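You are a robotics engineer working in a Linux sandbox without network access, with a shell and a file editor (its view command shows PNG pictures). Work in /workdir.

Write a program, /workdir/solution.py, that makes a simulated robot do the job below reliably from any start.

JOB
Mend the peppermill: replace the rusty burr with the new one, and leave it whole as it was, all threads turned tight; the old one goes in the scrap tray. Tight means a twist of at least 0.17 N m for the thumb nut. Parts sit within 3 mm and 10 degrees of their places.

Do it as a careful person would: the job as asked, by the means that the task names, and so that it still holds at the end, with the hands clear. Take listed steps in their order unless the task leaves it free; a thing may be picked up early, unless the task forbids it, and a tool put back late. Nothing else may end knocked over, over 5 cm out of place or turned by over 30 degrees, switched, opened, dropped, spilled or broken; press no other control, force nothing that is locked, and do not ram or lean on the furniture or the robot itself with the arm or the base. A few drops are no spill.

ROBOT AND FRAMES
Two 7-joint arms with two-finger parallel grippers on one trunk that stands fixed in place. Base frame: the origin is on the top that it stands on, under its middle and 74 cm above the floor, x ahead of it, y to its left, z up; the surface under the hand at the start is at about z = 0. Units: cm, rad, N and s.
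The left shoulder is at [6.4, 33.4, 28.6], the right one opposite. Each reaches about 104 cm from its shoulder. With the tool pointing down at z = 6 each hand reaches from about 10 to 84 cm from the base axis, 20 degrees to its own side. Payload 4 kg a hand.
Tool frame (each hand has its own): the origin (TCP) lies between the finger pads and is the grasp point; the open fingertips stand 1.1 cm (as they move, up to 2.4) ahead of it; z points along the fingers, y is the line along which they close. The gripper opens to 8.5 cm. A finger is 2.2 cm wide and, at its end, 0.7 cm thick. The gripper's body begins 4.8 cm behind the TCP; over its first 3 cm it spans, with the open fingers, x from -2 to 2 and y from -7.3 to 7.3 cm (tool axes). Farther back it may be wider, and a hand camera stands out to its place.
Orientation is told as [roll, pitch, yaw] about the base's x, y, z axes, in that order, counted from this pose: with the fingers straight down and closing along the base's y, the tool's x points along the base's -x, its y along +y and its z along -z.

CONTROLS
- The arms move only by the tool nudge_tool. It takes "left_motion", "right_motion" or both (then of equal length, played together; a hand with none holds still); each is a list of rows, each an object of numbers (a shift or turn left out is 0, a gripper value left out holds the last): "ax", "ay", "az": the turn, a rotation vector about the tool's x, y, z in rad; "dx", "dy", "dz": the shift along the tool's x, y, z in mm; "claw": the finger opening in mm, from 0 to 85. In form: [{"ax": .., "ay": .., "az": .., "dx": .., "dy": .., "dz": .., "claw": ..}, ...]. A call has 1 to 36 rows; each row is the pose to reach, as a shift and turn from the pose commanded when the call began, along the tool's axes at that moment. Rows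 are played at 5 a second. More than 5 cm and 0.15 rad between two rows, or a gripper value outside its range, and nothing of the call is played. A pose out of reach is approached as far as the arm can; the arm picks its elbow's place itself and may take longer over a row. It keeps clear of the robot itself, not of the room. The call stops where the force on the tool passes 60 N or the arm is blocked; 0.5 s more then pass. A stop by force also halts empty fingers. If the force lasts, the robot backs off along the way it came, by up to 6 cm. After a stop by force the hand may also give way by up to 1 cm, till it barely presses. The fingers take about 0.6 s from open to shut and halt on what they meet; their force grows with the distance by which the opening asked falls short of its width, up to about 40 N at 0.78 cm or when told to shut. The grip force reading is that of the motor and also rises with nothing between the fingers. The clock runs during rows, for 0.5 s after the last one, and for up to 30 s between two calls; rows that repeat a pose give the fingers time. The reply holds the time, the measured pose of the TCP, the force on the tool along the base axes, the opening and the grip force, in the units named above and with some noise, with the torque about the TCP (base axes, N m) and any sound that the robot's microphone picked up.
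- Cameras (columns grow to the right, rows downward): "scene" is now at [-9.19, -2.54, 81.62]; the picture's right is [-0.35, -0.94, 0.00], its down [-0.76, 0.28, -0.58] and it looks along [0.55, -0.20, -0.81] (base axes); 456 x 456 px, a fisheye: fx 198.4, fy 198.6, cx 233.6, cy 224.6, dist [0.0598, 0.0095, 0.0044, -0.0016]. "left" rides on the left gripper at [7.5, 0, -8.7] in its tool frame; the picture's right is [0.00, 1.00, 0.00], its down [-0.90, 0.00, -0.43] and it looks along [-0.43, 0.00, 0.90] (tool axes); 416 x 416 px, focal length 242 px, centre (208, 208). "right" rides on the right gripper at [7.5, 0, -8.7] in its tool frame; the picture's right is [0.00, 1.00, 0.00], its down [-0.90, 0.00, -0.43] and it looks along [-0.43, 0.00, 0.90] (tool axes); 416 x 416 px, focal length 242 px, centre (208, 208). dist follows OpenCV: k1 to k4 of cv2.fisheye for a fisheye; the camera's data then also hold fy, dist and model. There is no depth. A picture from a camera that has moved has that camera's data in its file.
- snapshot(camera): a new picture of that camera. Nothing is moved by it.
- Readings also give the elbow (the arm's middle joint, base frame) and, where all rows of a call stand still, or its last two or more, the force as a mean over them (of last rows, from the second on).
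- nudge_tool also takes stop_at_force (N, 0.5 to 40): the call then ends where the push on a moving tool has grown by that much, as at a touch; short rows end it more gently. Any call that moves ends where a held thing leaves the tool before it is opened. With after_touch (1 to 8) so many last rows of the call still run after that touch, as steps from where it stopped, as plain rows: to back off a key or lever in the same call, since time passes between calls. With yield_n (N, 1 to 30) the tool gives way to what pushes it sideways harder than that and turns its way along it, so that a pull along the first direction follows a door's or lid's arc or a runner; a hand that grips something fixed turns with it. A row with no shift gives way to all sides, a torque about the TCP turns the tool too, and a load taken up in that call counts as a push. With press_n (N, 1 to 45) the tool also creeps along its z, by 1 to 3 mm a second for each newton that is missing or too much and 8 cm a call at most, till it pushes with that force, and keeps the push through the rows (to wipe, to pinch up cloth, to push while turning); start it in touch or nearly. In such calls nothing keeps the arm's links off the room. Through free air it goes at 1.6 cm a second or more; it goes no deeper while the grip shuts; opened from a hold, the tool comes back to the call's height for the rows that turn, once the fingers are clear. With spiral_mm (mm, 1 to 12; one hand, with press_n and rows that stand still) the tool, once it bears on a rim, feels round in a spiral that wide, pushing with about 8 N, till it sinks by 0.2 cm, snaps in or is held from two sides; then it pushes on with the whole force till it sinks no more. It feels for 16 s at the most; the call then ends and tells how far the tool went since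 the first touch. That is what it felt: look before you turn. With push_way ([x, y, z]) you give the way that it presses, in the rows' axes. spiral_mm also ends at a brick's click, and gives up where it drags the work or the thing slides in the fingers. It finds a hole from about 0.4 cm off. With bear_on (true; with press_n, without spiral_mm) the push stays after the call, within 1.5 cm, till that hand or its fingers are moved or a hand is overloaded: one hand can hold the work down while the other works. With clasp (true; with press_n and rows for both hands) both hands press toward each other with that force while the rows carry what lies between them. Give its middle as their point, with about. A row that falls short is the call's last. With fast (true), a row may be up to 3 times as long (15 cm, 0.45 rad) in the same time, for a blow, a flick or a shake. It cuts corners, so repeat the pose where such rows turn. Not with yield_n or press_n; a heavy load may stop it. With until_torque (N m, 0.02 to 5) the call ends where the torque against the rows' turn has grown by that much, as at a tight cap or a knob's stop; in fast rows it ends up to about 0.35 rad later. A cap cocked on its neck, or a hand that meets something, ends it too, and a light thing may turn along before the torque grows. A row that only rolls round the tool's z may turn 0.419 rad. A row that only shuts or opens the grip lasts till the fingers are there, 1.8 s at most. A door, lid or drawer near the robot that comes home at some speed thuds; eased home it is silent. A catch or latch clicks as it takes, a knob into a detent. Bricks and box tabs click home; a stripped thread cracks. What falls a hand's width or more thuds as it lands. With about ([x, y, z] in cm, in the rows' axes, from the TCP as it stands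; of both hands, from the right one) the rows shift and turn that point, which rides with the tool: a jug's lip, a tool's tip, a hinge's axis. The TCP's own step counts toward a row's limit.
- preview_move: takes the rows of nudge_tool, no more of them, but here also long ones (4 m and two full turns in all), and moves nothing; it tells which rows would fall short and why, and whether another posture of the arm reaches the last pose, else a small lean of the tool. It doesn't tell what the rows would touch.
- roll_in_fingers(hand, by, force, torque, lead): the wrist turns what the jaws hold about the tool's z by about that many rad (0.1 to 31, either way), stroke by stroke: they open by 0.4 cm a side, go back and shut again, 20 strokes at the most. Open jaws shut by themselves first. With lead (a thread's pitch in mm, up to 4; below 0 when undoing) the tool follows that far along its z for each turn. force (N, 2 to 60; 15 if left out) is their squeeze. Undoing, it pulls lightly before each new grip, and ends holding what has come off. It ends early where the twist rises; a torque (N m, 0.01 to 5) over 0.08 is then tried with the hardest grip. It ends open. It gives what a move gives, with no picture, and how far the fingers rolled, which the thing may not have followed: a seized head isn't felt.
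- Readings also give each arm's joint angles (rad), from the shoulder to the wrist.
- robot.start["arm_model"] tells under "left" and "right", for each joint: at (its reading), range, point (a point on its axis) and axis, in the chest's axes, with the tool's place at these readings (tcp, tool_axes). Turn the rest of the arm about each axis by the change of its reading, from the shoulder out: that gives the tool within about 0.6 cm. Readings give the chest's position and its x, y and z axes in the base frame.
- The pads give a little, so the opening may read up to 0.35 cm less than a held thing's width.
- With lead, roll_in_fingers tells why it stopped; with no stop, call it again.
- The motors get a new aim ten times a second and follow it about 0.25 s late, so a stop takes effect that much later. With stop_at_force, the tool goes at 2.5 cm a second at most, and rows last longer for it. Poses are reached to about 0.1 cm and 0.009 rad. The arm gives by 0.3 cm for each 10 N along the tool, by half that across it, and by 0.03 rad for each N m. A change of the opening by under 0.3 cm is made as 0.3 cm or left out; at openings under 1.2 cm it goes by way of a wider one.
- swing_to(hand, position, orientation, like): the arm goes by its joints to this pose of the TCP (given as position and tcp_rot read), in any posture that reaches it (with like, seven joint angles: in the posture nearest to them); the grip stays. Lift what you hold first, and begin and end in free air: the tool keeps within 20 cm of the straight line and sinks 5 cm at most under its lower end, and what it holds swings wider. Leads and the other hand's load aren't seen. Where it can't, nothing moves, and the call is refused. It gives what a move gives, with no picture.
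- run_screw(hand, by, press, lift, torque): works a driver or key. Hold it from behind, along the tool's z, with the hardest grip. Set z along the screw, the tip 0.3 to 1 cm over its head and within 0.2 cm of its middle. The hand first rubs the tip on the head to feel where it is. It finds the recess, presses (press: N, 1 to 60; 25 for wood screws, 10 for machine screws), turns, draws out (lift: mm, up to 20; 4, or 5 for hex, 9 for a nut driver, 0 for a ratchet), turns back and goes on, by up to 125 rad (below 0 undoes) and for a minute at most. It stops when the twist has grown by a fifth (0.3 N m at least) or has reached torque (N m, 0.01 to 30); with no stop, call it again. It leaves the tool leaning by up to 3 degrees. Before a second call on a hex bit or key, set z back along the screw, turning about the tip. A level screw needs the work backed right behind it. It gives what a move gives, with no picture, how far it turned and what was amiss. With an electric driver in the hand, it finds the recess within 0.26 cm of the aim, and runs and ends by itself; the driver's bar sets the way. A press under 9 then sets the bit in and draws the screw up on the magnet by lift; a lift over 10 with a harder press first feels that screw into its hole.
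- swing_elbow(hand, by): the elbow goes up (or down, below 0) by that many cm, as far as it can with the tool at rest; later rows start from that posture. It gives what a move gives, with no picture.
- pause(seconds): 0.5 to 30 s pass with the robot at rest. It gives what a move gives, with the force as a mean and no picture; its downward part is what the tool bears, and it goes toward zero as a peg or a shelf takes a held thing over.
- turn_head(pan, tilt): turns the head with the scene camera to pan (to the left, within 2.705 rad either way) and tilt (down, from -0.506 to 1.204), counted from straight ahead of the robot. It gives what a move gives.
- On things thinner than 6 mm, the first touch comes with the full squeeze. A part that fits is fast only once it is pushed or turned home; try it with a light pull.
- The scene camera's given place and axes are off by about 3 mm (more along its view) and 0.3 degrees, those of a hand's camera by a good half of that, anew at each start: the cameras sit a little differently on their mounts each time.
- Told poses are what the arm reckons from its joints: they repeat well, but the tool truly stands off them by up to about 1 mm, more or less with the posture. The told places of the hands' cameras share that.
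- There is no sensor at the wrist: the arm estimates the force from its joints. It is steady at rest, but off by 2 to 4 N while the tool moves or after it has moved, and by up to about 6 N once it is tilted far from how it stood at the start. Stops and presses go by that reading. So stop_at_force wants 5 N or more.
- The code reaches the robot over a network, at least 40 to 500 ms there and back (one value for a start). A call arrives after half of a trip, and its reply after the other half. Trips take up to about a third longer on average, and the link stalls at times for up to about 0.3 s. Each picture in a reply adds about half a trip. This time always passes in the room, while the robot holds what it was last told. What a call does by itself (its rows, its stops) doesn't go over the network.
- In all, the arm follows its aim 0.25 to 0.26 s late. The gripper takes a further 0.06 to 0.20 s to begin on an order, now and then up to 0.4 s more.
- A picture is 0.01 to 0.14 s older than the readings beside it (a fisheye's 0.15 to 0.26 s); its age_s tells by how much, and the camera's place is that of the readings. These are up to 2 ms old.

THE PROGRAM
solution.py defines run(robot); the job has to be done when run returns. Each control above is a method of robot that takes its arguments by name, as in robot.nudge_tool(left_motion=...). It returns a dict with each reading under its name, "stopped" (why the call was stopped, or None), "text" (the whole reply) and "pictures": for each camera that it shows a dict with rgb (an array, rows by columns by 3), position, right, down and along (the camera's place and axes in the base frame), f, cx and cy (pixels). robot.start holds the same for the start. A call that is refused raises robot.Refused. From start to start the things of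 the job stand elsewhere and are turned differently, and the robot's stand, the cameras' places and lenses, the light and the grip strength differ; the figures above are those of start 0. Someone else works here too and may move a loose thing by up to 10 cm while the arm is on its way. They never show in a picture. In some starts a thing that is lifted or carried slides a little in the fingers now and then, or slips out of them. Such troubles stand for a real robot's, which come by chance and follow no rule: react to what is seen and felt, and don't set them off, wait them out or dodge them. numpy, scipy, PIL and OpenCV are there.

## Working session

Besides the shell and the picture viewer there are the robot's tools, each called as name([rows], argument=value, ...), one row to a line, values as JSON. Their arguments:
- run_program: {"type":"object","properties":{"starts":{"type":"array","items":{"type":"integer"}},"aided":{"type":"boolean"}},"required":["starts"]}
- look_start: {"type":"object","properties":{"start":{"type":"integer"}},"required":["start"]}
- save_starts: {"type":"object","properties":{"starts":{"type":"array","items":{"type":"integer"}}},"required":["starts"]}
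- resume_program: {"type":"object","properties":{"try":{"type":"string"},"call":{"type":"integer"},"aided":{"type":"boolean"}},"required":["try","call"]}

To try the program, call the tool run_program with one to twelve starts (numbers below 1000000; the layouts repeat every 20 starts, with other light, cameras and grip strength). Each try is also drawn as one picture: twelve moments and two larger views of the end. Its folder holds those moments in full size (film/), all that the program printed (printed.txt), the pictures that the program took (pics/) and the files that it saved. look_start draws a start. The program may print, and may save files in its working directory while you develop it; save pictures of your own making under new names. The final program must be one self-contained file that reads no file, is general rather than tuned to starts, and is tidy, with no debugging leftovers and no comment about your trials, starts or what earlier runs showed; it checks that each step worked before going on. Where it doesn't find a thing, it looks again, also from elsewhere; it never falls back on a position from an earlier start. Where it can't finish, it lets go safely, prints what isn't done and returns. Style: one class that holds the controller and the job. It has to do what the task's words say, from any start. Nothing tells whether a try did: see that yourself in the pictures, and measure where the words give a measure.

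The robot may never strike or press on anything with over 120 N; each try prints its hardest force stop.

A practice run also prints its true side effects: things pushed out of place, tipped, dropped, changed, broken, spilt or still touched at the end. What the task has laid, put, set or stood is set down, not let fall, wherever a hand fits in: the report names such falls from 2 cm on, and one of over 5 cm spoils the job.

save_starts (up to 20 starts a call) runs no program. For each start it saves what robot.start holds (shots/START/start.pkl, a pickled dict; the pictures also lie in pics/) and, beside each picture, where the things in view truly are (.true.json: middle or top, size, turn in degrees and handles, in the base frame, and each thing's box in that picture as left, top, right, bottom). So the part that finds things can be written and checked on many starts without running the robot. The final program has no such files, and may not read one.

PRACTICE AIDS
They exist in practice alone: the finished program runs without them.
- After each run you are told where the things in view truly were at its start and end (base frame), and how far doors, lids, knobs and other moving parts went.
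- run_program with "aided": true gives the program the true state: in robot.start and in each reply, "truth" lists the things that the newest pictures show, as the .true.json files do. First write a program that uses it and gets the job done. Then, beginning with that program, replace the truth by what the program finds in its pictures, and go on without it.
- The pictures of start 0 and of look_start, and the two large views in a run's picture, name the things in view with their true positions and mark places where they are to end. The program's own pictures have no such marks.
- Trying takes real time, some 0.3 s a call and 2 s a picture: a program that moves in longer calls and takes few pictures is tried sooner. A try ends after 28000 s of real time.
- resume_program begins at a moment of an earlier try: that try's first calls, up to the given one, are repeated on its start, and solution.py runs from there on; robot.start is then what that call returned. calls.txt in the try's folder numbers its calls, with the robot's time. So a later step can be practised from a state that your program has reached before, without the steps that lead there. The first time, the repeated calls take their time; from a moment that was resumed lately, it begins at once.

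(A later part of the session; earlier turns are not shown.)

```bash
cd /workdir && cat solution.py
```

```text
"""Mend the peppermill: take it apart, swap its burr and build it up again."""
import contextlib
import itertools
import math
from collections import namedtuple

import cv2
import numpy as np
from scipy import ndimage
from scipy.spatial.transform import Rotation

# Lengths are in cm. A tool pose is (x, y, z, yaw, tilt); a thing's pose is (x, y, z, yaw) of its underside.
SIDE = {'left': 1, 'right': -1}
SHOULDER = np.array([6.0, 33.0, 28.6])
TOOL_LENGTH = 31.0
UPPER_ARM, FOREARM = 42.1, 31.4
WRIST_RANGE = (26.0, 72.8)
WIDE = 8.5
ARM_GIVE = 0.04
TILTS = (0.7, 0.35, 0, -0.35, -0.7, -1.15)

# seat: the underside's height on the mill; slack: how much higher it may seem in a picture; grip: the TCP's height over
# the underside; back: how far the TCP stands short of the part's axis; claw: the opening to come down with; width: the
# opening that holds it.
BURR = dict(seat=8.7, slack=0.35, grip=2.65, back=0.55, tilt=0.55, claw=4.1, width=3.25, radius=1.7, height=2.7)
PARTS = {
    'nut': dict(seat=19.7, slack=0.3, grip=2.8, back=0, tilt=0, claw=4.2, width=2.45, radius=1.3, height=2.2),
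    'crank': dict(seat=18.5, slack=0.7, grip=2.5, back=0, tilt=0, claw=3.6, width=1.9, radius=1.4, height=3.7),
    'cover': dict(seat=15.4, slack=0.45, grip=2.55, back=0, tilt=0, claw=7.4, width=5.55, radius=2.8, height=3.0),
    'barrel': dict(seat=8.0, slack=0.35, grip=8.4, back=0, tilt=0, claw=7.4, width=5.3, radius=2.7, height=8.0),
    'old burr': BURR,
    'new burr': BURR,
}
STEPS = ([(name, 'table') for name in ('nut', 'crank', 'cover', 'barrel')] + [('old burr', 'tray')]
         + [(name, 'mill') for name in ('new burr', 'barrel', 'cover', 'crank', 'nut')])
SHAFT_TOP = 20.6
TRAY_FLOOR = 0.4
KNOB_REACH = 7.5
PITCH = 0.1
THREAD = 6 * math.tau
FIRST_TURN = 2.0
STROKE = 4.8

# An upright solid: a rectangle with these half sides, turned by yaw and grown by radius. The robot's stand is some.
Solid = namedtuple('Solid', 'x y radius bottom top half yaw', defaults=((0, 0), 0))
STAND = ([Solid(0, 0, 4.8, 0, 9), Solid(-2, 0, 3, 8, 12.5, (7, 0)), Solid(6, 33, 5.5, 0, 35), Solid(6, -33, 5.5, 0, 35)]
         + [Solid(-2 - 0.21 * (z - 6), 0, 2.7, z, z + 8) for z in range(10, 66, 8)])


def lathe(*profile, x=0.0):
    """Points on a turned shape, from pairs (radius, height)."""
    angles = np.arange(24) * math.tau / 24
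    return np.array([(x + r * math.cos(a), r * math.sin(a), z) for r, z in profile for a in angles])


def block(back, front, half, *heights):
    return np.array(list(itertools.product((back, front), (-half, half), heights)), float)


def tipped(lumps, waist, lean, spin=0.0):
    """A part as it lies after a spin about its axis and a lean toward x, with its waist over the origin."""
    lumps = [(Rotation.from_euler('zy', [spin, lean]).apply(lump - waist), stuff) for lump, stuff in lumps]
    height = -min(lump[:, 2].min() for lump, _ in lumps)
    return Fall([(lump + [0, 0, height], stuff) for lump, stuff in lumps], lean, height)


# What things look like: convex lumps, each with the stuff whose colour it shows, if that is telling.
BURR_BODY = lathe((1.68, 0), (1.68, 0.9), (0.9, 2.7))
COLUMN = (lathe((2.98, 3.15), (2.69, 8)), 'brass')
FLANGE = (lathe((4.19, 2.5), (4.19, 2.6)), 'brass')
LOOKS = {
    'nut': [(lathe((1.22, 1.35), (1.03, 1.7), (0.55, 2.05), (0.1, 2.2)), 'brass'),
            (lathe((1.15, 0), (1.2, 1.35)), None)],
    'crank': [(lathe((0.53, 1.0), (0.85, 2.15), (0.87, 3.1), (0.47, 3.7), x=KNOB_REACH), 'rust'),
              (block(-0.29, 0.29, 0.29, 1.24), None), (block(-0.91, 0.91, 0.91, 0, 1.23), 'brass'),
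              (block(0.95, 7.9, 0.57, 0.7, 0.75), 'brass')],
    'cover': [(lathe((0.45, 3.01)), None),
              (lathe((2.1, 0), (2.81, 1.0), (2.76, 1.46), (2.57, 1.9), (1.7, 2.6), (0.6, 3.0)), 'brass')],
    'barrel': [(lathe((2.25, 8.01)), None), (lathe((2.75, 0), (2.7, 7.95), (2.6, 8)), 'brass')],
    'old burr': [(lathe((0.46, 2.72)), None), (lathe((0.9, 2.71)), None), (BURR_BODY, 'rust')],
    'new burr': [(lathe((0.46, 2.72)), None), (lathe((0.9, 2.71)), 'steel'), (BURR_BODY, None)],
    'mill': [COLUMN, FLANGE, (block(-5.93, 5.93, 5.93, 0.4, 1.97), 'plinth')],
    'tray': [(np.vstack([block(-5, 5, 4.4, 0, 2.2), block(-4.4, 4.4, 5, 0, 2.2)]), 'red')],
}

# How a fallen part may come to rest: its lumps, its lean and the height of its waist, where it is to be gripped.
Fall = namedtuple('Fall', 'lumps lean waist')
UPRIGHT = Fall(None, 0, 0)
NUT_SHAPE = [(lathe((0.35, 0)), None),
             (lathe((0.4, 0), (1.17, 0.28), (1.22, 1.33), (0.96, 1.79), (0.55, 2.05), (0.1, 2.2)), 'brass')]
BURR_UNDERSIDE = [(lathe((0.46, 0)), None), (lathe((1.68, 0)), None)]
FALLS = {
    'nut': [tipped(NUT_SHAPE, (0, 0, 0.8), lean) for lean in (math.pi / 2, 2.17, math.pi)],
    'crank': [tipped(LOOKS['crank'], (KNOB_REACH, 0, 2.5), math.pi / 2, spin) for spin in (math.pi / 2, -math.pi / 2)],
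    'cover': [tipped([(lathe((2.1, 0)), None), LOOKS['cover'][1]], (0, 0, 1.0), math.pi)],
    'barrel': [tipped(LOOKS['barrel'][1:], (0, 0, 4.0), math.pi / 2)],
    'old burr': [tipped([*BURR_UNDERSIDE, (BURR_BODY, 'rust')], (0, 0, 0.45), lean) for lean in (1.95, math.pi)],
    'new burr': [tipped([*BURR_UNDERSIDE, (BURR_BODY, stuff)], (0, 0, 0.45), lean)
                 for lean, stuff in ((1.95, 'dull'), (math.pi, 'steel'))],
}

# How well a thing at a pose matches the edges and the colours of so many pictures.
Fit = namedtuple('Fit', 'pose edges colours views')

# Where the hands look from: (x, y to their own side, the wrist's twist).
SURVEY = ((50, 30, 0.6), (32, 24, math.pi))
SECOND_SURVEY = ((62, 16, 2.0), (62, 16, 4.3), (36, 44, 4.3), (36, 44, 2.0))
AROUND = np.array([(0, 18), (0, -18), (18, 0), (-18, 0)])
TABLE_MIDDLE = (45.0, 0.0)
VIEW_HEIGHT = 31.5
NEARBY = ((1.5, 0, 0, 0), (0, 1.5, 0, 0), (0, 0, 0, 0.3))

# The map of the table top, and the height given to whatever unknown thing stands on it.
CELL = 0.4
CORNER = np.array([-26.0, -72.0])
CELLS = (330, 360)
OBSTACLE_HEIGHT = 27.5


class MillMender:
    def __init__(self, robot):
        self.robot = robot
        self.state = robot.start
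        self.aim, self.yaw, self.claw = {}, {}, {}
        for hand in SIDE:
            self.claw[hand] = self.state[hand + '_gripper_width']
            self.resync(hand)
        self.things = {}
        self.held = None
        self.lens_shift = {}
        self.ground = np.dstack([CORNER + CELL * np.stack(np.indices(CELLS), -1), np.zeros(CELLS)])
        self.tally = {key: np.zeros(CELLS, np.float32) for key in ('pale', 'wood', 'grain', 'grain squared')}
        self.maps = None
        self.charted = []
        self.hand = None
        self.engaged = THREAD
        self.tight = True
        self.blocked = []
        self.steps = list(STEPS)

    # ---------------------------------------------------------------- poses

    @staticmethod
    def axes(poses):
        """The tool's axes, as columns, for one pose or many."""
        poses = np.asarray(poses, float)
        c, s, ct, st = np.cos(poses[..., 3]), np.sin(poses[..., 3]), np.cos(poses[..., 4]), np.sin(poses[..., 4])
        return np.stack([np.stack([-ct * c, -s, st * c], -1), np.stack([-ct * s, c, st * s], -1),
                         np.stack([-st, 0 * c, -ct], -1)], -2)

    def wrist(self, hand, poses):
        """From the shoulder to the wrist."""
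        poses = np.asarray(poses, float)
        return poses[..., :3] - TOOL_LENGTH * self.axes(poses)[..., 2] - SHOULDER * [1, SIDE[hand], 1]

    def bearing(self, hand, poses):
        arm = self.wrist(hand, poses)
        return np.arctan2(arm[..., 1], arm[..., 0])

    def unwind(self, hand, pose):
        """The same pose, its yaw counted so that the last joint stays within its travel."""
        pose = np.array(pose, float)
        bearing = self.bearing(hand, pose)
        pose[3] = bearing + (pose[3] - bearing) % math.tau
        return pose

    def measured(self, hand):
        turn = Rotation.from_euler('xyz', self.state[hand + '_tcp_rot']).as_matrix()
        return np.array(self.state[hand + '_position'], float), turn * [-1, 1, -1]

    def resync(self, hand):
        """Takes the measured pose as the commanded one; the last joint tells how far the wrist is wound."""
        self.aim[hand], self.yaw[hand] = self.measured(hand), 0.0
        wound = SIDE[hand] * self.state[hand + '_joint angles'][6]
        self.yaw[hand] = self.bearing(hand, self.pose(hand)) + math.pi - wound
        self.yaw[hand] = self.pose(hand)[3]

    def pose(self, hand):
        place, frame = self.aim[hand]
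        yaw = self.yaw[hand] + math.remainder(math.atan2(-frame[0, 1], frame[1, 1]) - self.yaw[hand], math.tau)
        return np.array([*place, yaw, math.atan2(-frame[2, 0], -frame[2, 2])])

    @staticmethod
    def raised(pose, by):
        return np.asarray(pose, float) + [0, 0, by, 0, 0]

    # ---------------------------------------------------------------- moving

    def call(self, control, **arguments):
        self.state = getattr(self.robot, control)(**arguments)
        return self.state

    def rows(self, hand, poses, claw=None):
        place, frame = self.aim[hand]
        shifts = 10 * (poses[:, :3] - place) @ frame
        turns = Rotation.from_matrix(frame.T @ self.axes(poses)).as_rotvec()
        rows = [dict(zip(('dx', 'dy', 'dz', 'ax', 'ay', 'az'), map(float, (*shift, *turn))))
                for shift, turn in zip(shifts, turns)]
        return rows if claw is None else [dict(row, claw=10 * claw) for row in rows]

    def move(self, hand, goal, step=4.0, claw=None, **options):
        """Goes straight to a pose; tells whether it got there without a stop."""
        start, goal = self.pose(hand), np.asarray(goal, float)
        length = np.linalg.norm(goal[:3] - start[:3])
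        turn = math.hypot(*(goal[3:] - start[3:]))
        count = max(1, math.ceil(max(length / step, turn / 0.13)))
        poses = np.linspace(start, goal, count + 1)[1:]
        if claw is not None:
            self.claw[hand] = claw
        for chunk in np.array_split(poses, math.ceil(count / (22 if turn > 2.8 else 36))):
            reply = self.call('nudge_tool', **{hand + '_motion': self.rows(hand, chunk, claw)}, **options)
            place, frame = self.measured(hand)
            end = chunk[-1]
            on_line = "on the row's line" in (reply['stopped'] or '')
            if on_line:
                share = (place - start[:3]) @ (goal[:3] - start[:3]) / max(length, 1e-6) ** 2
                end = start + share * (goal - start)
            self.aim[hand], self.yaw[hand] = (end[:3], self.axes(end)), end[3]
            drift = np.linalg.norm(place - end[:3])
            astray = drift > 0.5 or Rotation.from_matrix(frame.T @ self.axes(end)).magnitude() > 0.05
            if astray or reply['stopped'] and not on_line:
                self.resync(hand)
            elif drift > 0.2 and not options:
                self.aim[hand] = place, self.axes(end)
            if astray or reply['stopped']:
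                return False
        return True

    def set_claw(self, hand, opening):
        self.claw[hand] = opening
        self.call('nudge_tool', **{hand + '_motion': [{'claw': 10 * opening}]})
        return self.state[hand + '_gripper_width']

    def in_reach(self, hand, way):
        """Asks the robot whether the arm can follow these poses from where it is."""
        way = np.array([self.pose(hand), *way])
        legs = [np.linspace(a, b, 2 + int(abs(b[3] - a[3]) / 1.5))[1:]
                for a, b in zip(way, way[1:]) if not np.allclose(a, b)]
        if not legs:
            return True
        try:
            reply = self.robot.preview_move(**{hand + '_motion': self.rows(hand, np.vstack(legs))})
        except self.robot.Refused:
            return False
        return 'fall short' not in reply['text']

    # ---------------------------------------------------------------- planning

    def solids(self, name):
        x, y, z, yaw = self.things[name]
        if name == 'mill':
            return [Solid(x, y, 0.2, 0, 1.8, (6, 6), yaw), Solid(x, y, 3.0, 0, 8.7), Solid(x, y, 0.5, 0, SHAFT_TOP)]
        if name == 'tray':
            return [Solid(x, y, 0.6, 0, 2.2, (4.5, 4.5), yaw)]
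        if name == 'crank':
            dx, dy = KNOB_REACH * math.cos(yaw), KNOB_REACH * math.sin(yaw)
            return [Solid(x + dx / 2, y + dy / 2, 1.2, z, z + 1.2, (KNOB_REACH / 2, 0), yaw),
                    Solid(x + dx, y + dy, 1.2, z, z + 3.7)]
        return [Solid(x, y, PARTS[name]['radius'], z, z + PARTS[name]['height'])]

    @staticmethod
    def beside(solid, points):
        """How far points lie outside a solid, seen from above."""
        dx, dy, c, s = points[..., 0] - solid.x, points[..., 1] - solid.y, math.cos(solid.yaw), math.sin(solid.yaw)
        return np.hypot(np.maximum(np.abs(c * dx + s * dy) - solid.half[0], 0),
                        np.maximum(np.abs(c * dy - s * dx) - solid.half[1], 0)) - solid.radius

    def table_maps(self):
        """For each cell, the distance to the nearest unknown thing, and to the edge of the bare table top.

        The top is where the wood's grain falls on itself from all sides; the floor beyond it shifts.
        """
        if self.maps is None:
            pale, wood, grain = (self.tally[key] for key in ('pale', 'wood', 'grain'))
            agreement = (cv2.GaussianBlur(grain ** 2 - self.tally['grain squared'], (0, 0), 4)
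                         / np.maximum(cv2.GaussianBlur(wood * (wood - 1), (0, 0), 4), 0.3))
            bare = (agreement > 0.15 + 0.5 / np.maximum(wood, 1)) & (wood >= 2)
            solid = ~bare & (pale >= 2) & (pale > wood)
            for known in STAND + [known for name in self.things for known in self.solids(name)]:
                solid &= self.beside(known, self.ground) > 1.5
            disc = cv2.getStructuringElement(cv2.MORPH_ELLIPSE, (13, 13))
            solid = cv2.morphologyEx(solid.astype(np.uint8), cv2.MORPH_CLOSE, disc)
            solid = cv2.morphologyEx(solid, cv2.MORPH_OPEN, disc, iterations=1)
            bare = cv2.morphologyEx(bare.astype(np.uint8), cv2.MORPH_OPEN, disc)
            bare = cv2.morphologyEx(bare, cv2.MORPH_CLOSE, disc) & (1 - solid)
            self.maps = [CELL * cv2.distanceTransform(mask, cv2.DIST_L2, 5).clip(0, 99) for mask in (1 - solid, bare)]
        return self.maps

    def on_map(self, index, points):
        cells = np.moveaxis((np.asarray(points)[..., :2] - CORNER) / CELL, -1, 0)
        return ndimage.map_coordinates(self.table_maps()[index], cells, order=1, mode='nearest')

    def hand_spheres(self, claw, load):
        """The hand and what it holds, as spheres (x, y, z, radius) in the tool's frame."""
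        spheres = [(0, 0, z, 4.2) for z in (-9, -12.5, -16, -20, -24, -28, -32)] + [(8.2, 0, -9.7, 2.8)]
        for side in (1, -1):
            spheres += [(0, side * (claw / 2 + 0.2), 1.0, 1.2), (0, side * (claw / 2 + 1.0), -1.5, 1.6),
                        (0, side * (claw / 2 + 1.3), -4.3, 1.9), (0, side * 4.8, -7, 2.3),
< truncated lines 299-1052 >
....set_claw(hand, part['claw'] + 0.8)
            self.rise(above + 3 - self.pose(hand)[2])
            return False
        c, s = math.cos(grip[3]), math.sin(grip[3])
        self.check_load(self.look(hand), [[0.8 * c, 0.8 * s, 0, 0], [-0.3 * s, 0.3 * c, 0, 0]])
        self.rise(SHAFT_TOP + 2.5 - self.things[name][2] if mounted else 4, step=1.0)
        if self.claw[hand]:
            self.set_claw(hand, 0)
        return self.holding()

    def stand_up(self, name, fall):
        """Grips a fallen part by its waist, swings it upright as far as the wrist allows and lets it go."""
        hand, part, where = self.hand, PARTS[name], self.things[name]
        claw, goals, swings = part['claw'] + 0.6, [], {}
        turns = np.arange(0, math.tau, math.pi if fall.lean < math.pi else math.pi / 4)
        for turn, tilt in itertools.product(turns, TILTS):
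            overlap = min(1.0, (fall.waist - 0.25 - 1.1 * abs(math.sin(tilt))) / math.cos(tilt))
            if overlap > 0.3:
                offset = np.array([0, 0, self.finger_length(part['width']) - overlap])
                grip = self.tool_pose(hand, where + [0, 0, fall.waist, 0], where[3] + turn, tilt, offset)
                end = np.clip(tilt + (-fall.lean if turn else fall.lean), min(TILTS), max(TILTS))
                swings[tuple(grip)] = end, offset
                lean_left = fall.lean - abs(end - tilt)
                goals += self.goal(hand, [self.raised(grip, 7), grip], claw, None, [name], 8 * lean_left, -0.6)
        found = self.find_way(hand, goals, WIDE)
        if not found:
            raise RuntimeError(f'there is no way to grip the fallen {name}')
        way, (_, grip) = found
        if not self.follow(hand, way):
            return
        self.set_claw(hand, claw)
        if self.feel_down(grip[2], step=0.3) < grip[2] + 0.5 and abs(self.set_claw(hand, 0) - part['width']) < 0.6:
            self.rise(7, step=1.0)
            self.blocked.append(Solid(*self.things.pop(name)[:2], 3, 0, 0))
            self.swing_down(name, *swings[tuple(grip)])
        self.set_claw(hand, claw)
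        self.rise(part['height'] + 4, step=1.5)
        self.set_claw(hand, WIDE)

    def swing_down(self, name, tilt, offset):
        """Brings a part that is held at an offset down on a roomy spot, with the tool at this tilt."""
        hand, part, goals = self.hand, PARTS[name], []
        for (spot, cost), yaw in itertools.product(self.free_spots(hand, name), np.arange(0, math.tau, math.pi / 4)):
            pose = self.tool_pose(hand, [*spot, part['height'] / 2], yaw, tilt, offset)
            cost += 0.3 * max(20 - self.on_map(0, [spot])[0], 0)
            goals += self.goal(hand, [self.raised(pose, 5), pose], part['claw'], None, cost=cost)
        found = self.find_way(hand, goals, part['width'])
        if found:
            self.follow(hand, found[0])
        self.feel_down(1.0, step=0.3)
        place, frame = self.measured(hand)
        self.things[name] = np.array([*(place + frame @ offset)[:2], 0, 0])

    def check_load(self, view, freedoms, least=0.0):
        """Notes how the held part truly lies in the fingers, if it is off by the least that counts."""
        name = self.held['name']
        pose, score = self.refine([view], LOOKS[name], self.things[name], freedoms)
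        shift = (pose - self.things[name])[:3]
        if score > 0.25 and np.linalg.norm(shift) > least:
            self.held['offset'] += self.aim[self.hand][1].T @ shift
            self.holding()

    def bring(self, target):
        """Carries the held part to hang over its target; tells whether it hangs there."""
        for room in (0.8, 0.8, 0.8, -0.3, -0.3):
            goals = self.put_goals(self.hand, self.held, target, room)
            found = self.find_way(self.hand, goals, self.state[self.hand + '_gripper_width'], self.held)
            if not found:
                continue
            arrived = self.follow(self.hand, found[0])
            if not self.holding():
                return False
            if arrived:
                self.lift_elbow(self.hand)
                view = self.look(self.hand)
                if self.held:
                    self.check_load(view, [[0, 0, 0.8, 0]], least=0.2)
                    if target == 'table' or self.track(target, view):
                        return True
                    self.look_about(target)
                if not self.holding():
                    return False
        return False

    def release(self):
        """Lets go of the part where it stands, and backs off upward."""
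        name, self.held = self.held['name'], None
        part = PARTS[name]
        self.set_claw(self.hand, part['claw'])
        top = max(self.things[name][2] + part['height'], SHAFT_TOP if self.on_mill(name) else 0)
        self.rise(top + 3.5 - self.pose(self.hand)[2], step=1.5)
        self.rise(3, claw=WIDE)

    def set_down(self, target):
        """Stands the held part on the table or in the tray; tells whether it is seen there."""
        name = self.held['name']
        for _ in range(3):
            if not self.bring(target):
                return False
            start = self.pose(self.hand)[2]
            rest = start - self.things[name][2] + (TRAY_FLOOR if target == 'tray' else 0)
            self.rise(rest + 2.5 - start)
            height = self.feel_down(rest - 1.0, step=0.3)
            if not self.holding():
                return False
            if height < rest + 0.8:
                self.release()
                return self.spot(name)
            self.blocked.append(Solid(*self.things[name][:2], 3, 0, self.things[name][2]))
            self.rise(start - height)
        return False

    def mount(self):
        """Threads the held part onto the shaft and lets it go on its seat; tells whether it is seen on the mill."""
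        name, hand = self.held['name'], self.hand
        if not self.bring('mill'):
            return False
        mill, pose = self.things['mill'], self.pose(hand)
        seat = np.array([*mill[:2], PARTS[name]['seat']])
        swing = math.remainder(mill[3] - self.things[name][3], math.tau) if name == 'crank' else 0
        pose = self.tool_pose(hand, seat, pose[3] + swing, pose[4], self.held['offset'])
        rest = pose[2] + (PITCH * THREAD / math.tau if name == 'nut' else 0)
        self.move(hand, self.raised(pose, SHAFT_TOP + 1.0 - seat[2]), step=1.0)
        for attempt in range(4):
            if attempt:
                way = self.aim[hand][1].T @ [0, 0, -1]
                self.call('nudge_tool', **{hand + '_motion': [{}] * 2}, press_n=6, spiral_mm=4, push_way=way.tolist())
                self.resync(hand)
            short = self.feel_down(rest - 0.7, force=5) - rest
            if not self.holding():
                return False
            if short < 0.3 and (name != 'nut' or self.catch_thread()):
                break
        else:
            # A part that hangs on the shaft is safe to let go, and the picture tells whether it is home.
            if name == 'nut' or short > 0.9:
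                self.rise(SHAFT_TOP + 2.5 - self.things[name][2], step=1.0)
                return False
        if name == 'nut':
            self.tight = self.tighten()
        self.release()
        return self.spot(name)

    def roll(self, to, **options):
        """Rolls the upright hand to a yaw, on the mill's axis and as high as the thumb nut is on its thread.

        Tells whether it got there. Only a row that does nothing but roll may be long, so the first makes the shift.
        """
        nut, (place, frame) = PARTS['nut'], self.aim[self.hand]
        height = nut['seat'] + nut['grip'] + PITCH * (THREAD - self.engaged) / math.tau
        end = np.array([*self.things['mill'][:2], height, to, 0])
        shift, turn = 10 * (end[:3] - place) @ frame, self.pose(self.hand)[3] - to
        rows = [dict(zip(('dx', 'dy', 'dz', 'az'), map(float, (*shift, angle))))
                for angle in np.linspace(0, turn, 2 + int(abs(turn) / 0.4))]
        reply = self.call('nudge_tool', **{self.hand + '_motion': rows}, **options)
        place = self.measured(self.hand)[0]
        arrived = np.linalg.norm(place - end[:3]) < 0.15
        if 'press_n' in options:
            end[2] = place[2] - ARM_GIVE * options['press_n']
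        elif not arrived:
            end[:3] = place
        self.aim[self.hand], self.yaw[self.hand] = (end[:3], self.axes(end)), to
        if reply['stopped']:
            self.resync(self.hand)
        return arrived

    def wind_back(self, twist):
        """Lets the thumb nut go and twists the wrist so far from its middle, with the fingertips clear of the crank."""
        self.set_claw(self.hand, PARTS['nut']['width'] + 1.1)
        yaw = self.bearing(self.hand, self.pose(self.hand)) + math.pi + twist
        if not self.roll(yaw):
            self.roll(yaw)

    def regrip(self, twist, grip):
        """Grips the thumb nut anew at this twist of the wrist; tells whether the fingers met it."""
        self.wind_back(twist)
        return self.set_claw(self.hand, grip) > (grip + PARTS['nut']['width']) / 2 - 0.05

    def feel_axis(self, way):
        """Grips the thumb nut from two sides; that draws the hand onto its axis, so that turning drags nothing."""
        for twist in (way * math.pi / 4, -way * math.pi / 4):
            if self.regrip(twist, 0):
                place, frame = self.measured(self.hand)
                across = np.array([*frame[:2, 1], 0, 0])
                self.note('mill', self.things['mill'] + across * (across[:2] @ (place[:2] - self.things['mill'][:2])))

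    def stroke(self, way, length, grip):
        """Turns the thumb nut with a fresh grip: off if way is 1, on if it is -1. Tells whether the fingers met it."""
        length = min(length, STROKE)
        if not self.regrip(-way * length / 2, grip):
            return False
        self.engaged -= way * length
        self.roll(self.yaw[self.hand] + way * length, press_n=4)
        return True

    def comes_free(self):
        """Tries the gripped thumb nut with a light pull, and sets it back if it holds."""
        rest = self.pose(self.hand)
        if self.rise(0.9, step=0.15, stop_at_force=7):
            return True
        self.move(self.hand, rest)
        return False

    def unscrew(self):
        """Turns the thumb nut off until a light pull lifts it."""
        self.tight = False
        self.feel_axis(1)
        for _ in range(18):
            if self.engaged > -0.3:
                if not self.stroke(1, STROKE, 0):
                    return
                continue
            self.set_claw(self.hand, 0)
            if self.comes_free():
                return
            self.engaged = 0.0
        raise RuntimeError('the thumb nut does not come off')

    def catch_thread(self):
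        """Turns the held thumb nut a little way on; tells whether its thread has caught."""
        start = self.pose(self.hand)
        turned = start + [0, 0, -PITCH * FIRST_TURN / math.tau, -FIRST_TURN, 0]
        turned[:3] += (self.axes(start) - self.axes(turned)) @ self.held['offset']
        self.move(self.hand, turned)
        if self.comes_free():
            self.move(self.hand, self.raised(start, 0.9))
            self.feel_down(start[2] - 0.6, force=5)
            return False
        self.engaged = FIRST_TURN
        return True

    def tighten(self):
        """Runs the thumb nut down lightly, then turns it tight and tries it once more."""
        nut = PARTS['nut']
        self.feel_axis(-1)
        while self.engaged < THREAD - 2.5:
            if not self.stroke(-1, THREAD - 1.5 - self.engaged, nut['width'] - 0.4):
                return False
        self.engaged, tight = THREAD, 0
        self.wind_back(1.2)
        for _ in range(7):
            reply = self.call('roll_in_fingers', hand=self.hand, by=1.0 if tight else 10.0, force=20.0,
                              lead=10 * PITCH, torque=0.33)
            self.resync(self.hand)
            why = reply['stopped'] or ''
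            tight = tight + 1 if 'torque asked' in why else 0
            if tight == 2 or 'nothing' in why:
                break
        return tight == 2

    # ---------------------------------------------------------------- the job

    def placed_right(self, name, target):
        """Whether a part was last seen as it should be: on the table, in the tray or seated on the mill."""
        if name not in self.things or self.held and self.held['name'] == name:
            return False
        where = self.things[name]
        if target != 'mill':
            return not self.on_mill(name) and self.in_tray(where) == (target == 'tray')
        askew = name == 'crank' and abs(math.remainder(where[3] - self.things['mill'][3], math.tau)) > 0.075
        loose = name == 'nut' and not self.tight
        return self.on_mill(name) and where[2] < PARTS[name]['seat'] + 0.1 and not askew and not loose

    def transfer(self, name, target):
        """Brings a part to the table, the tray or the mill, and finds it again whenever it gets away."""
        for _ in range(8):
            if self.placed_right(name, target):
                break
            if self.take(name, target) and (self.mount() if target == 'mill' else self.set_down(target)):
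                continue
            if self.held and self.set_down('table'):
                continue
            if self.held:
                raise RuntimeError(f'there is no way to put the {name} down')
            self.search(name)
        if not self.placed_right(name, target):
            raise RuntimeError(f'the {name} does not get to the {target}')

    def work_off(self):
        while self.steps:
            self.transfer(*self.steps[0])
            self.steps.pop(0)

    def mend(self):
        self.find_things()
        self.find_room()
        self.work_off()
        if not (self.spot('crank') and self.placed_right('crank', 'mill')):
            self.steps = [('nut', 'table'), ('crank', 'mill'), ('nut', 'mill')]
            self.work_off()

    def let_go(self):
        """Sets down what is still in the hand, and takes the hand away."""
        if self.holding():
            self.set_down('table')
        if self.holding():
            self.mount()
        if self.holding():
            self.feel_down(PARTS[self.held['name']]['grip'] - 1)
        if self.holding():
            self.release()
        if self.hand:
            self.set_claw(self.hand, WIDE)
            self.park(self.hand)

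    def run(self):
        for work in (self.mend, self.let_go):
            try:
                work()
            except Exception as trouble:
                print(f'Stopped: {trouble}.')
        if self.steps:
            print('Not done:', ', '.join(f'{name} to the {target}' for name, target in self.steps))
        else:
            print('The mill has its new burr and is tight again; the rusty burr is in the scrap tray.')


def run(robot):
    MillMender(robot).run()
```

```bash
cd /workdir && ls runs/050_start2000; ls runs/050_start2000/pics | tail -12; ls runs/050_start2000/film; for s in 2002 2003 2007 2008 2018; do echo == $s; grep -n "pause" -B4 -A3 runs/050_start$s/calls.txt | cut -c1-220; done
```

```text
calls.txt
film
film.png
pics
printed.txt
solution.py
291_right.json
291_right.png
297_right.json
297_right.png
301_right.json
301_right.png
306_right.json
306_right.png
358_right.json
358_right.png
359_right.json
359_right.png
00_0s.png
01_30s.png
02_57s.png
03_80s.png
04_111s.png
05_143s.png
06_192s.png
07_241s.png
08_302s.png
09_365s.png
10_459s.png
11_577s.png
== 2002
241-241 439.1 s nudge_tool
242-242 439.3 s snapshot
243-243 441.0 s nudge_tool
244-244 442.6 s nudge_tool
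245:245 444.3 s pause
246-246 444.6 s preview_move
247-247 448.6 s nudge_tool
248-248 448.9 s snapshot
== 2003
192-192 345.8 s preview_move
193-193 348.5 s nudge_tool
194-194 348.7 s snapshot
195-195 349.6 s nudge_tool
196:196 351.3 s pause
197-197 351.6 s preview_move
198-198 352.6 s nudge_tool
199-199 355.0 s nudge_tool
== 2007
== 2008
96-96 212.8 s nudge_tool
97-97 212.9 s snapshot
98-98 214.1 s nudge_tool
99-99 215.5 s nudge_tool
100:100 217.1 s pause
101-101 217.2 s preview_move
102-102 221.0 s nudge_tool
103-103 221.1 s snapshot
--
196-196 334.0 s nudge_tool
197-197 334.2 s preview_move
198-198 335.6 s nudge_tool
199-199 337.0 s nudge_tool
200:200 338.6 s pause
201-201 338.7 s preview_move
202-202 341.3 s nudge_tool
203-203 341.4 s snapshot
== 2018
```

```bash
cd /workdir && sed -n 299,680p solution.py
```

```text
                        (5.6, side * 2.2, -15, 3.2)]
        if load:
            part = PARTS[load['name']]
            spheres += [(0, 0, depth, part['radius']) for depth in
                        np.arange(part['grip'] - 0.6 * part['radius'], -1, -2.0)]
            if load['name'] == 'crank':
                spheres += [(-r * math.cos(load['turn']), 0, 1.3, 1.3) for r in (2.5, 5, KNOB_REACH)]
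        return np.array(spheres)

    def clearance(self, poses, claw, load=None, ignore=()):
        """How far the hand stays from everything, for each pose."""
        poses = np.asarray(poses, float)
        spheres = self.hand_spheres(claw, load)
        points = poses[..., None, :3] + np.einsum('...ij,sj->...si', self.axes(poses), spheres[:, :3])
        gap = np.hypot(self.on_map(0, points), np.maximum(points[..., 2] - OBSTACLE_HEIGHT, 0))
        skip = {*ignore, load and load['name']}
        solids = STAND + [solid for name in self.things if name not in skip for solid in self.solids(name)]
        for solid in solids:
            over = np.maximum(points[..., 2] - solid.top, solid.bottom - points[..., 2])
            gap = np.minimum(gap, np.hypot(np.maximum(self.beside(solid, points), 0), np.maximum(over, 0)))
        return (gap - spheres[:, 3]).min(-1)

    def overreach(self, hand, poses):
        span = np.linalg.norm(self.wrist(hand, poses), axis=-1)
        return np.maximum(0, np.maximum(WRIST_RANGE[0] - span, span - WRIST_RANGE[1]))

    def strain(self, hand, poses):
        """0 for an easy pose, more near the ends of the wrist's travel or beyond the arm's range."""
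        poses = np.asarray(poses, float)
        arm, bearing = self.wrist(hand, poses), self.bearing(hand, poses)
        span = np.linalg.norm(arm, axis=-1)
        slope = np.arcsin(arm[..., 2] / span) - np.arccos(
            np.clip((FOREARM ** 2 + span ** 2 - UPPER_ARM ** 2) / (2 * FOREARM * span), -1, 1))
        forearm = np.stack([np.cos(slope) * np.cos(bearing), np.cos(slope) * np.sin(bearing), np.sin(slope)], -1)
        bend = np.arccos(np.clip((forearm * self.axes(poses)[..., 2]).sum(-1), -1, 1))
        twist = np.abs(poses[..., 3] - bearing - math.pi)
        return 8 * np.maximum(twist - 2.3, 0) + 30 * np.maximum(bend - 1.8, 0) + 20 * self.overreach(hand, poses)

    def ways(self, hand, start, goals, claw, load=None):
        """Clear ways (up, across, down) from a pose to any of the goals (pose, cost), the cheapest first."""
        levels = (8, 14, 20, 27, 33, 39)
        ways, costs, owners = [], [], []
        for index, (goal, cost) in enumerate(goals):
            across = goal[:2] - start[:2]
            aside = np.array([-across[1], across[0]]) / max(np.linalg.norm(across), 1e-6)
            for rise, fall, swerve in itertools.product(
                    [start[2]] + [z for z in levels if z > start[2] + 2],
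                    [goal[2]] + [z for z in levels if z > goal[2] + 2], (0, 12, -12, 24, -24)):
                up, over = self.raised(start, rise - start[2]), self.raised(goal, fall - goal[2])
                for share, height in ((0.5, (rise + fall) / 2), (0.5, max(rise, fall)), (0, rise), (1, fall)):
                    middle = up + share * (over - up)
                    middle[:3] = [*((up + over)[:2] / 2 + swerve * aside), height]
                    ways.append([start, up, middle, over, goal])
                    costs.append(cost)
                    owners.append(index)
        if not ways:
            return
        ways = np.array(ways)
        legs = np.diff(ways, axis=1)
        effort = np.maximum(np.linalg.norm(legs[..., :3], axis=-1) / 20, np.abs(legs[..., 3]) / 0.9)
        costs = np.array(costs) + (effort + 0.4 * (effort > 0)).sum(1) + self.strain(hand, ways[:, 1:4]).sum(1) / 3
        beyond = self.overreach(hand, ways).max(1) > self.overreach(hand, start)
        order = [i for i in np.argsort(costs) if not beyond[i]]
        for margin in (3.0, 1.2):
            for first in range(0, len(order), 60):
                batch = order[first:first + 60]
                track = ways[batch, :-1, None] + legs[batch, :, None] * np.linspace(0, 1, 12)[:, None]
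                track = track.reshape(len(batch), -1, 5)
                gaps = self.clearance(track, claw, load)
                need = np.minimum(margin, np.minimum(gaps[:, 0], gaps[:, -1]) - 0.15)
                for i in itertools.compress(batch, gaps.min(1) > need):
                    yield owners[i], ways[i, 1:]

    def find_way(self, hand, goals, claw, load=None, lead=()):
        """A way that is clear and in reach. Goals are (poses to run through, cost); lead is a way that comes first."""
        start = lead[-1] if len(lead) else self.pose(hand)
        goals = sorted(goals, key=lambda goal: goal[1] + abs(goal[0][0][3] - start[3]) / 0.9)
        for first in range(0, min(len(goals), 32), 4):
            group = goals[first:first + 4]
            tries = [0] * len(group)
            for index, way in self.ways(hand, start, [(poses[0], cost) for poses, cost in group], claw, load):
                if tries[index] == 3:
                    continue
                poses = group[index][0]
                if self.in_reach(hand, [*lead, *way, *poses[1:]]):
                    return list(way), poses
                tries[index] += 1
                if min(tries) == 3:
                    break
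        return None

    def follow(self, hand, way):
        """Runs through a way's poses; tells whether it got to the end."""
        way = [self.pose(hand), *way]
        corners = [b for a, b, c in zip(way, way[1:], way[2:]) if not np.allclose(b, (a + c) / 2, atol=0.01)]
        for pose in [*corners, way[-1]]:
            if not np.allclose(pose, self.pose(hand), atol=0.01) and not self.move(hand, pose):
                return False
        return True

    def lift_elbow(self, hand):
        """Keeps the elbow well up, where the arm is out of everything's way."""
        arm = self.wrist(hand, self.pose(hand))
        span = np.linalg.norm(arm)
        spread = math.acos(np.clip((UPPER_ARM ** 2 + span ** 2 - FOREARM ** 2) / (2 * UPPER_ARM * span), -1, 1))
        sag = SHOULDER[2] + UPPER_ARM * math.sin(math.asin(arm[2] / span) + spread) - self.state[hand + '_elbow'][2]
        if sag > 7:
            self.call('swing_elbow', hand=hand, by=float(sag - 1))

    def go_to(self, hand, poses):
        """Brings the hand to the handiest of these poses; tells whether it got to one."""
        load = self.held if hand == self.hand else None
        claw = self.state[hand + '_gripper_width']
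        goals = [goal for pose in poses for goal in self.goal(hand, [self.unwind(hand, pose)], claw, load)]
        found = self.find_way(hand, goals, claw, load)
        return bool(found) and self.follow(hand, found[0])

    def straighten(self):
        """Sets the hand upright and high; if its wrist has flipped, swings the arm back to its first posture."""
        hand, start = self.hand, self.robot.start
        x, y = self.pose(hand)[:2]
        high = self.go_to(hand, [(x, y, 39, yaw, 0) for yaw in np.arange(0, math.tau, math.pi / 4)])
        if high and self.state[hand + '_joint angles'][5] < 0:
            with contextlib.suppress(self.robot.Refused):
                self.call('swing_to', hand=hand, position=start[hand + '_position'],
                          orientation=start[hand + '_tcp_rot'], like=start[hand + '_joint angles'])
        self.resync(hand)

    def park(self, hand):
        side = SIDE[hand]
        self.go_to(hand, [(30, side * 48, 40, yaw, 0) for yaw in np.arange(0, math.tau, math.pi / 4)])

    # ---------------------------------------------------------------- pictures

    @staticmethod
    def project(view, points):
        """Pixels (column, row) and depths of points; points behind the camera land far outside."""
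        local = (np.asarray(points, float) - view['position']) @ view['frame']
        depth = local[..., 2]
        pixels = view['f'] * local[..., :2] / np.maximum(depth, 1e-3)[..., None] + [view['cx'] - 0.5, view['cy'] - 0.5]
        return np.where(depth[..., None] > 1, pixels, -1e3), depth

    @staticmethod
    def sample(image, pixels, outside=0.0):
        return cv2.remap(image, pixels.astype(np.float32), None, cv2.INTER_LINEAR, borderValue=(outside,) * 4)

    @staticmethod
    def finger_length(width):
        """How far the fingertips stand ahead of the TCP; they reach further as they close."""
        return np.interp(width, (2.4, 5.5, WIDE), (2.4, 2.0, 1.15))

    def fingers(self, hand):
        """The corners of a hand's two fingers."""
        (place, frame), width = self.measured(hand), self.state[hand + '_gripper_width']
        tip, pad = self.finger_length(width), width / 2 - 0.1
        profile = ((pad, tip), (pad + 1.1, tip), (pad, -2), (pad + 4, -2))
        corners = np.array([(x, y, z) for x in (-1.2, 1.2) for y, z in profile])
        return [place + corners * [1, side, 1] @ frame.T for side in (1, -1)]

    def digest(self, hand, picture):
        """Sorts the colours of a hand's picture, finds its edges and adds it to the map."""
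        view = dict(picture, frame=np.array([picture[k] for k in ('right', 'down', 'along')]).T)
        view['position'] = picture['position'] + view['frame'] @ self.lens_shift.get(hand, np.zeros(3))
        view['screens'] = [self.outline(view, finger) for finger in self.fingers(hand)]
        log = np.log(cv2.GaussianBlur(picture['rgb'].astype(np.float32), (0, 0), 0.7) + 4)
        red, yellow, light = log[..., 0] - log[..., 1], log[..., 1] - log[..., 2], log.mean(-1)
        warm, hue = red + yellow, red - 0.7 * yellow
        lit = light > math.log(42)
        woody = lit & (warm > 0.47) & (warm < 1.1) & (np.abs(hue) < 0.11)
        wood = [np.median(x[woody]) for x in (warm, hue, light)] if woody.sum() > 3000 else [0.7, 0.0, 4.7]
        warm, hue, light = (x - float(middle) for x, middle in zip((warm, hue, light), wood))

        def ramp(value, low, high):
            return np.clip((value - low) / (high - low), 0, 1)

        grey, rust, red = ramp(warm, -0.2, -0.35), ramp(hue, 0.1, 0.2) * ramp(hue, 0.58, 0.45), ramp(hue, 0.35, 0.5)
        view.update(warm=warm, light=light, rust=rust, red=red,
                    brass=ramp(0.35 * warm - hue, 0.1, 0.25),
                    steel=grey * ramp(light, -0.4, -0.1),
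                    dull=ramp(light - cv2.GaussianBlur(light, (0, 0), 12), -0.03, -0.15) * ramp(warm, 0.25, 0.1),
                    plinth=np.maximum(grey, rust) * ramp(light, 0.6, 0.3),
                    ground=np.maximum(ramp(np.abs(warm), 0.3, 0.18) * ramp(np.abs(hue), 0.13, 0.07), red))
        tones = np.sqrt(cv2.GaussianBlur(picture['rgb'].astype(np.float32), (0, 0), 0.7) + 4) / 5
        tones = np.dstack([tones.mean(-1), 2 * (tones[..., 1] - tones[..., 2]), 3 * (tones[..., 0] - tones[..., 1])])
        slope = cv2.Scharr(tones, -1, 1, 0, scale=1 / 32) + 1j * cv2.Scharr(tones, -1, 0, 1, scale=1 / 32)
        size = np.linalg.norm(slope, axis=-1)
        edge = (slope ** 2).sum(-1) / ((size + 1e-4) * (size + 0.1))
        view['edge'] = np.dstack([edge.real, edge.imag]).astype(np.float32)
        fresh = all(np.linalg.norm(view['position'] - place) > 6 for place in self.charted)
        if fresh and not self.held and view['position'][2] > 28:
            self.charted.append(view['position'])
            self.chart(view, lit)
        return view

    @staticmethod
    def placed(points, poses):
        """A thing's points in the room, for one pose of it or many."""
        poses = np.asarray(poses, float)[..., None, :]
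        c, s = np.cos(poses[..., 3]), np.sin(poses[..., 3])
        x, y, z = points.T
        return np.stack([c * x - s * y + poses[..., 0], s * x + c * y + poses[..., 1], z + poses[..., 2]], -1)

    def outline(self, view, points):
        """The convex outline of points in a picture: its corners' numbers and pixels, and its outward normals."""
        pixels, depth = self.project(view, points)
        order = cv2.convexHull(pixels.astype(np.float32), returnPoints=False)[:, 0]
        if depth.min() < 2 or len(order) < 3:
            return None
        sides = np.roll(pixels[order], -1, 0) - pixels[order]
        return order, pixels[order], sides[:, ::-1] * [1, -1] / (np.linalg.norm(sides, axis=1)[:, None] + 1e-9)

    def in_sight(self, view, points, screens, margin=1.0):
        """Which points lie within a picture and outside these outlines."""
        pixels = self.project(view, points)[0]
        keep = ((pixels > 1) & (pixels < len(view['rgb']) - 2)).all(1)
        for _, corners, normals in screens:
            keep &= (pixels @ normals.T - (corners * normals).sum(1)).max(1) > margin
        return keep

    def screened(self, view, name):
        """A picture with the outlines of the other things that may hide a thing in it."""
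        mill = {'mill', *self.mounted()}
        others = set(self.things) - {'tray'} - (mill if name in mill else {name})
        outlines = (self.outline(view, self.placed(lump, self.things[other]))
                    for other in others for lump, _ in LOOKS[other])
        return dict(view, screens=[*view['screens'], *filter(None, outlines)])

    def probes(self, view, lumps, pose):
        """Where a thing at a pose shows its edges and its colours.

        Gives points in the thing's frame: those of its edges with their directions, those that show each stuff,
        and those just outside it.
        """
        edges, directions, inside, around = [np.zeros((0, 3))], [[]], {}, [np.zeros((0, 3))]
        across = self.placed(view['frame'].T[:2], [0, 0, 0, -pose[3]])
        screens = list(view['screens'])
        eye = self.placed(view['position'][None] - pose[:3], [0, 0, 0, -pose[3]])
        lumps = sorted(lumps, key=lambda item: (-round(item[0][:, 2].max(), 1), np.linalg.norm(item[0].mean(0) - eye)))
        for lump, stuff in lumps:
            outline = self.outline(view, self.placed(lump, pose))
            if not outline:
                continue
            order, corners, normals = outline
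            run = np.append(0, np.cumsum(np.linalg.norm(np.roll(corners, -1, 0) - corners, axis=1)))
            marks = np.linspace(0, run[-1], int(np.clip(run[-1] / 3, 8, 60)), endpoint=False)
            rim = np.stack([np.interp(marks, run, column) for column in lump[[*order, order[0]]].T], -1)
            outward = normals[np.searchsorted(run, marks, 'right') - 1]
            keep = self.in_sight(view, self.placed(rim, pose), screens)
            edges.append(rim[keep])
            directions.append(np.arctan2(outward[keep, 1], outward[keep, 0]))
            if stuff:
                points = np.vstack([rim - 0.22 * outward @ across, (rim + rim.mean(0))[::2] / 2])[::2]
                points = points[self.in_sight(view, self.placed(points, pose), screens, 0.3)]
                inside[stuff] = np.vstack([inside.get(stuff, points[:0]), points])
            around.append((rim + 0.5 * outward @ across)[::2])
            screens.append(outline)
        around = np.vstack(around)
        around = around[self.in_sight(view, self.placed(around, pose), screens)]
        return np.vstack(edges), np.concatenate(directions), inside, around

    def read(self, view, key, points, poses):
        return self.sample(view[key], self.project(view, self.placed(points, poses))[0])

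    def edge_fit(self, view, probes, poses):
        """How well a thing's edges fall on a picture's, from 0 to 1, for each pose."""
        edges, directions = probes[:2]
        if len(edges) < 8:
            return np.zeros(len(poses))
        expected = np.stack([np.cos(2 * directions), np.sin(2 * directions)], -1)
        return (self.read(view, 'edge', edges, poses) * expected).sum(-1).mean(-1)

    def colour_fit(self, view, probes, poses):
        """How well a picture shows a thing's colours on it and not round it, from 0 to 1, for each pose."""
        inside, around = {stuff: points for stuff, points in probes[2].items() if len(points)}, probes[3]
        if not inside or len(around) < 4:
            return np.zeros(len(poses))
        shown = np.prod([self.read(view, stuff, points, poses).mean(-1) for stuff, points in inside.items()], 0)
        spilt = np.max([self.read(view, stuff, around, poses).mean(-1) for stuff in inside], 0)
        grounded = self.read(view, 'ground', around, poses).mean(-1)
        return shown ** (1 / len(inside)) * (1 - spilt) * (0.15 + 0.85 * grounded)

    def refine(self, views, lumps, pose, freedoms):
        """Shifts a pose by up to each of its freedoms till the thing's edges fit the pictures best; and how well."""
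        pose, freedoms = np.array(pose, float), np.array(freedoms, float)
        count = {1: 12, 2: 8, 3: 6, 4: 3}[len(freedoms)]
        while np.abs(freedoms[:, :3]).max() > 0.04 or np.abs(freedoms[:, 3]).max() > 0.006:
            grid = itertools.product(np.linspace(-1, 1, 2 * count + 1), repeat=len(freedoms))
            poses = pose + np.array(list(grid)) @ freedoms
            scores = np.mean([self.edge_fit(view, self.probes(view, lumps, pose), poses) for view in views], 0)
            pose, freedoms, count = poses[scores.argmax()], freedoms * 1.5 / count, min(count, 4)
        return pose, scores.max()

    def hunt(self, views, lumps, centre, reach, turns=(0.0,), step=0.4):
        """Poses within reach of a centre at which the pictures show a thing's colours, the likeliest first."""
        tile = np.array([(x, y, 0, 0) for x, y in itertools.product(step * np.arange(-12, 13), repeat=2)])
        offsets = 25 * step * np.arange(-round(reach / step / 25), round(reach / step / 25) + 1)
        found = []
        for x, y, turn in itertools.product(centre[0] + offsets, centre[1] + offsets, turns):
            pose = np.array([x, y, 0, turn])
            poses, total, weight = pose + tile, np.zeros(len(tile)), np.full(len(tile), 0.6)
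            for view in views:
                seen = self.in_sight(view, poses[:, :3] + [0, 0, 1.5], view['screens'])
                if seen.any():
                    probes = self.probes(dict(view, screens=[]), lumps, poses[seen].mean(0))
                    total, weight = total + self.colour_fit(view, probes, poses) * seen, weight + seen
            scores = total / weight
            found += [(scores[i], poses[i]) for i in np.argsort(-scores)[:30] if scores[i] > 0.06]
        best = []
        for _, pose in sorted(found, key=lambda item: -item[0]):
            if all(np.linalg.norm((pose - other)[:2]) > 2.5 for other in best):
                best.append(pose)
        return best[:8]

    def chart(self, view, lit):
        """Lays a picture on the table's plane and adds it to the map."""
        pixels = self.project(view, self.ground)[0]
        warm, light = (self.sample(view[key], pixels, 9.0) for key in ('warm', 'light'))
        lit = self.sample(lit.astype(np.float32), pixels) > 0.9
        wood = cv2.erode(((np.abs(warm) < 0.27) & (np.abs(light) < 0.7)).astype(np.float32), np.ones((3, 3)))

        def smooth(image, sigma):
            weight = np.maximum(cv2.GaussianBlur(wood, (0, 0), sigma), 1e-3)
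            return cv2.GaussianBlur(image * wood, (0, 0), sigma) / weight

        grain = smooth(light, 0.7) - smooth(light, 2.5)
        grain *= wood / np.sqrt(smooth(grain ** 2, 5) + 1e-5)
        pale = lit & (warm < -0.27)
        for key, image in (('pale', pale), ('wood', wood), ('grain', grain), ('grain squared', grain ** 2)):
            self.tally[key] += image
        self.maps = None

    def look(self, hand):
        self.holding()
        return self.digest(hand, self.robot.snapshot(camera=hand)['pictures'][hand])

    def survey(self, spots):
        """Looks over the table with both hands, each from these spots on its own side."""
        views = []
        for hand in sorted(SIDE, key=lambda h: -SIDE[h] * self.pose(h)[1]):
            unwound = self.pose(hand)[3] - self.bearing(hand, self.pose(hand)) < math.pi
            for x, y, twist in spots:
                spot = np.array([x, SIDE[hand] * y, 38, 0, 0], float)
                spot[3] = self.bearing(hand, spot) + (twist if unwound else math.tau - twist)
                if self.go_to(hand, [spot]):
                    views.append(self.look(hand))
        return views

    # ---------------------------------------------------------------- finding things

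    def on_mill(self, name):
        return self.things[name][2] > 5 and np.linalg.norm(self.things[name][:2] - self.things['mill'][:2]) < 2

    def in_tray(self, place):
        return 'tray' in self.things and self.beside(self.solids('tray')[0]._replace(half=(3, 3)), place) < 0

    def mounted(self, but=None):
        return [name for name in PARTS if name in self.things and self.on_mill(name)
                and name not in (but, self.held and self.held['name'])]

    def mill_lumps(self, names):
        """The mill's lumps with these parts on it."""
        lumps = list(LOOKS['mill'])
        for name in names:
            turn = self.things[name][3] - self.things['mill'][3]
            lumps += [(self.placed(lump, [0, 0, self.things[name][2], turn]), stuff) for lump, stuff in LOOKS[name]]
        return lumps

    def note(self, name, pose):
        """Notes where a thing is; the parts on the mill go with it."""
        for part in self.mounted() if name == 'mill' else ():
            self.things[part] = self.things[part] + pose - self.things['mill']
        self.things[name] = np.array(pose, float)

    def lumps(self, name, fall):
        return fall.lumps or (self.mill_lumps(self.mounted()) if name == 'mill' else LOOKS[name])

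    @staticmethod
    def turns(name, fall):
        """The yaws to try for a thing: one, if it looks the same from all sides."""
        if name == 'crank':
            return np.arange(0, math.tau, 0.3)
        return np.arange(0, math.tau, 0.6) if 0 < fall.lean < math.pi else [0.0]
```

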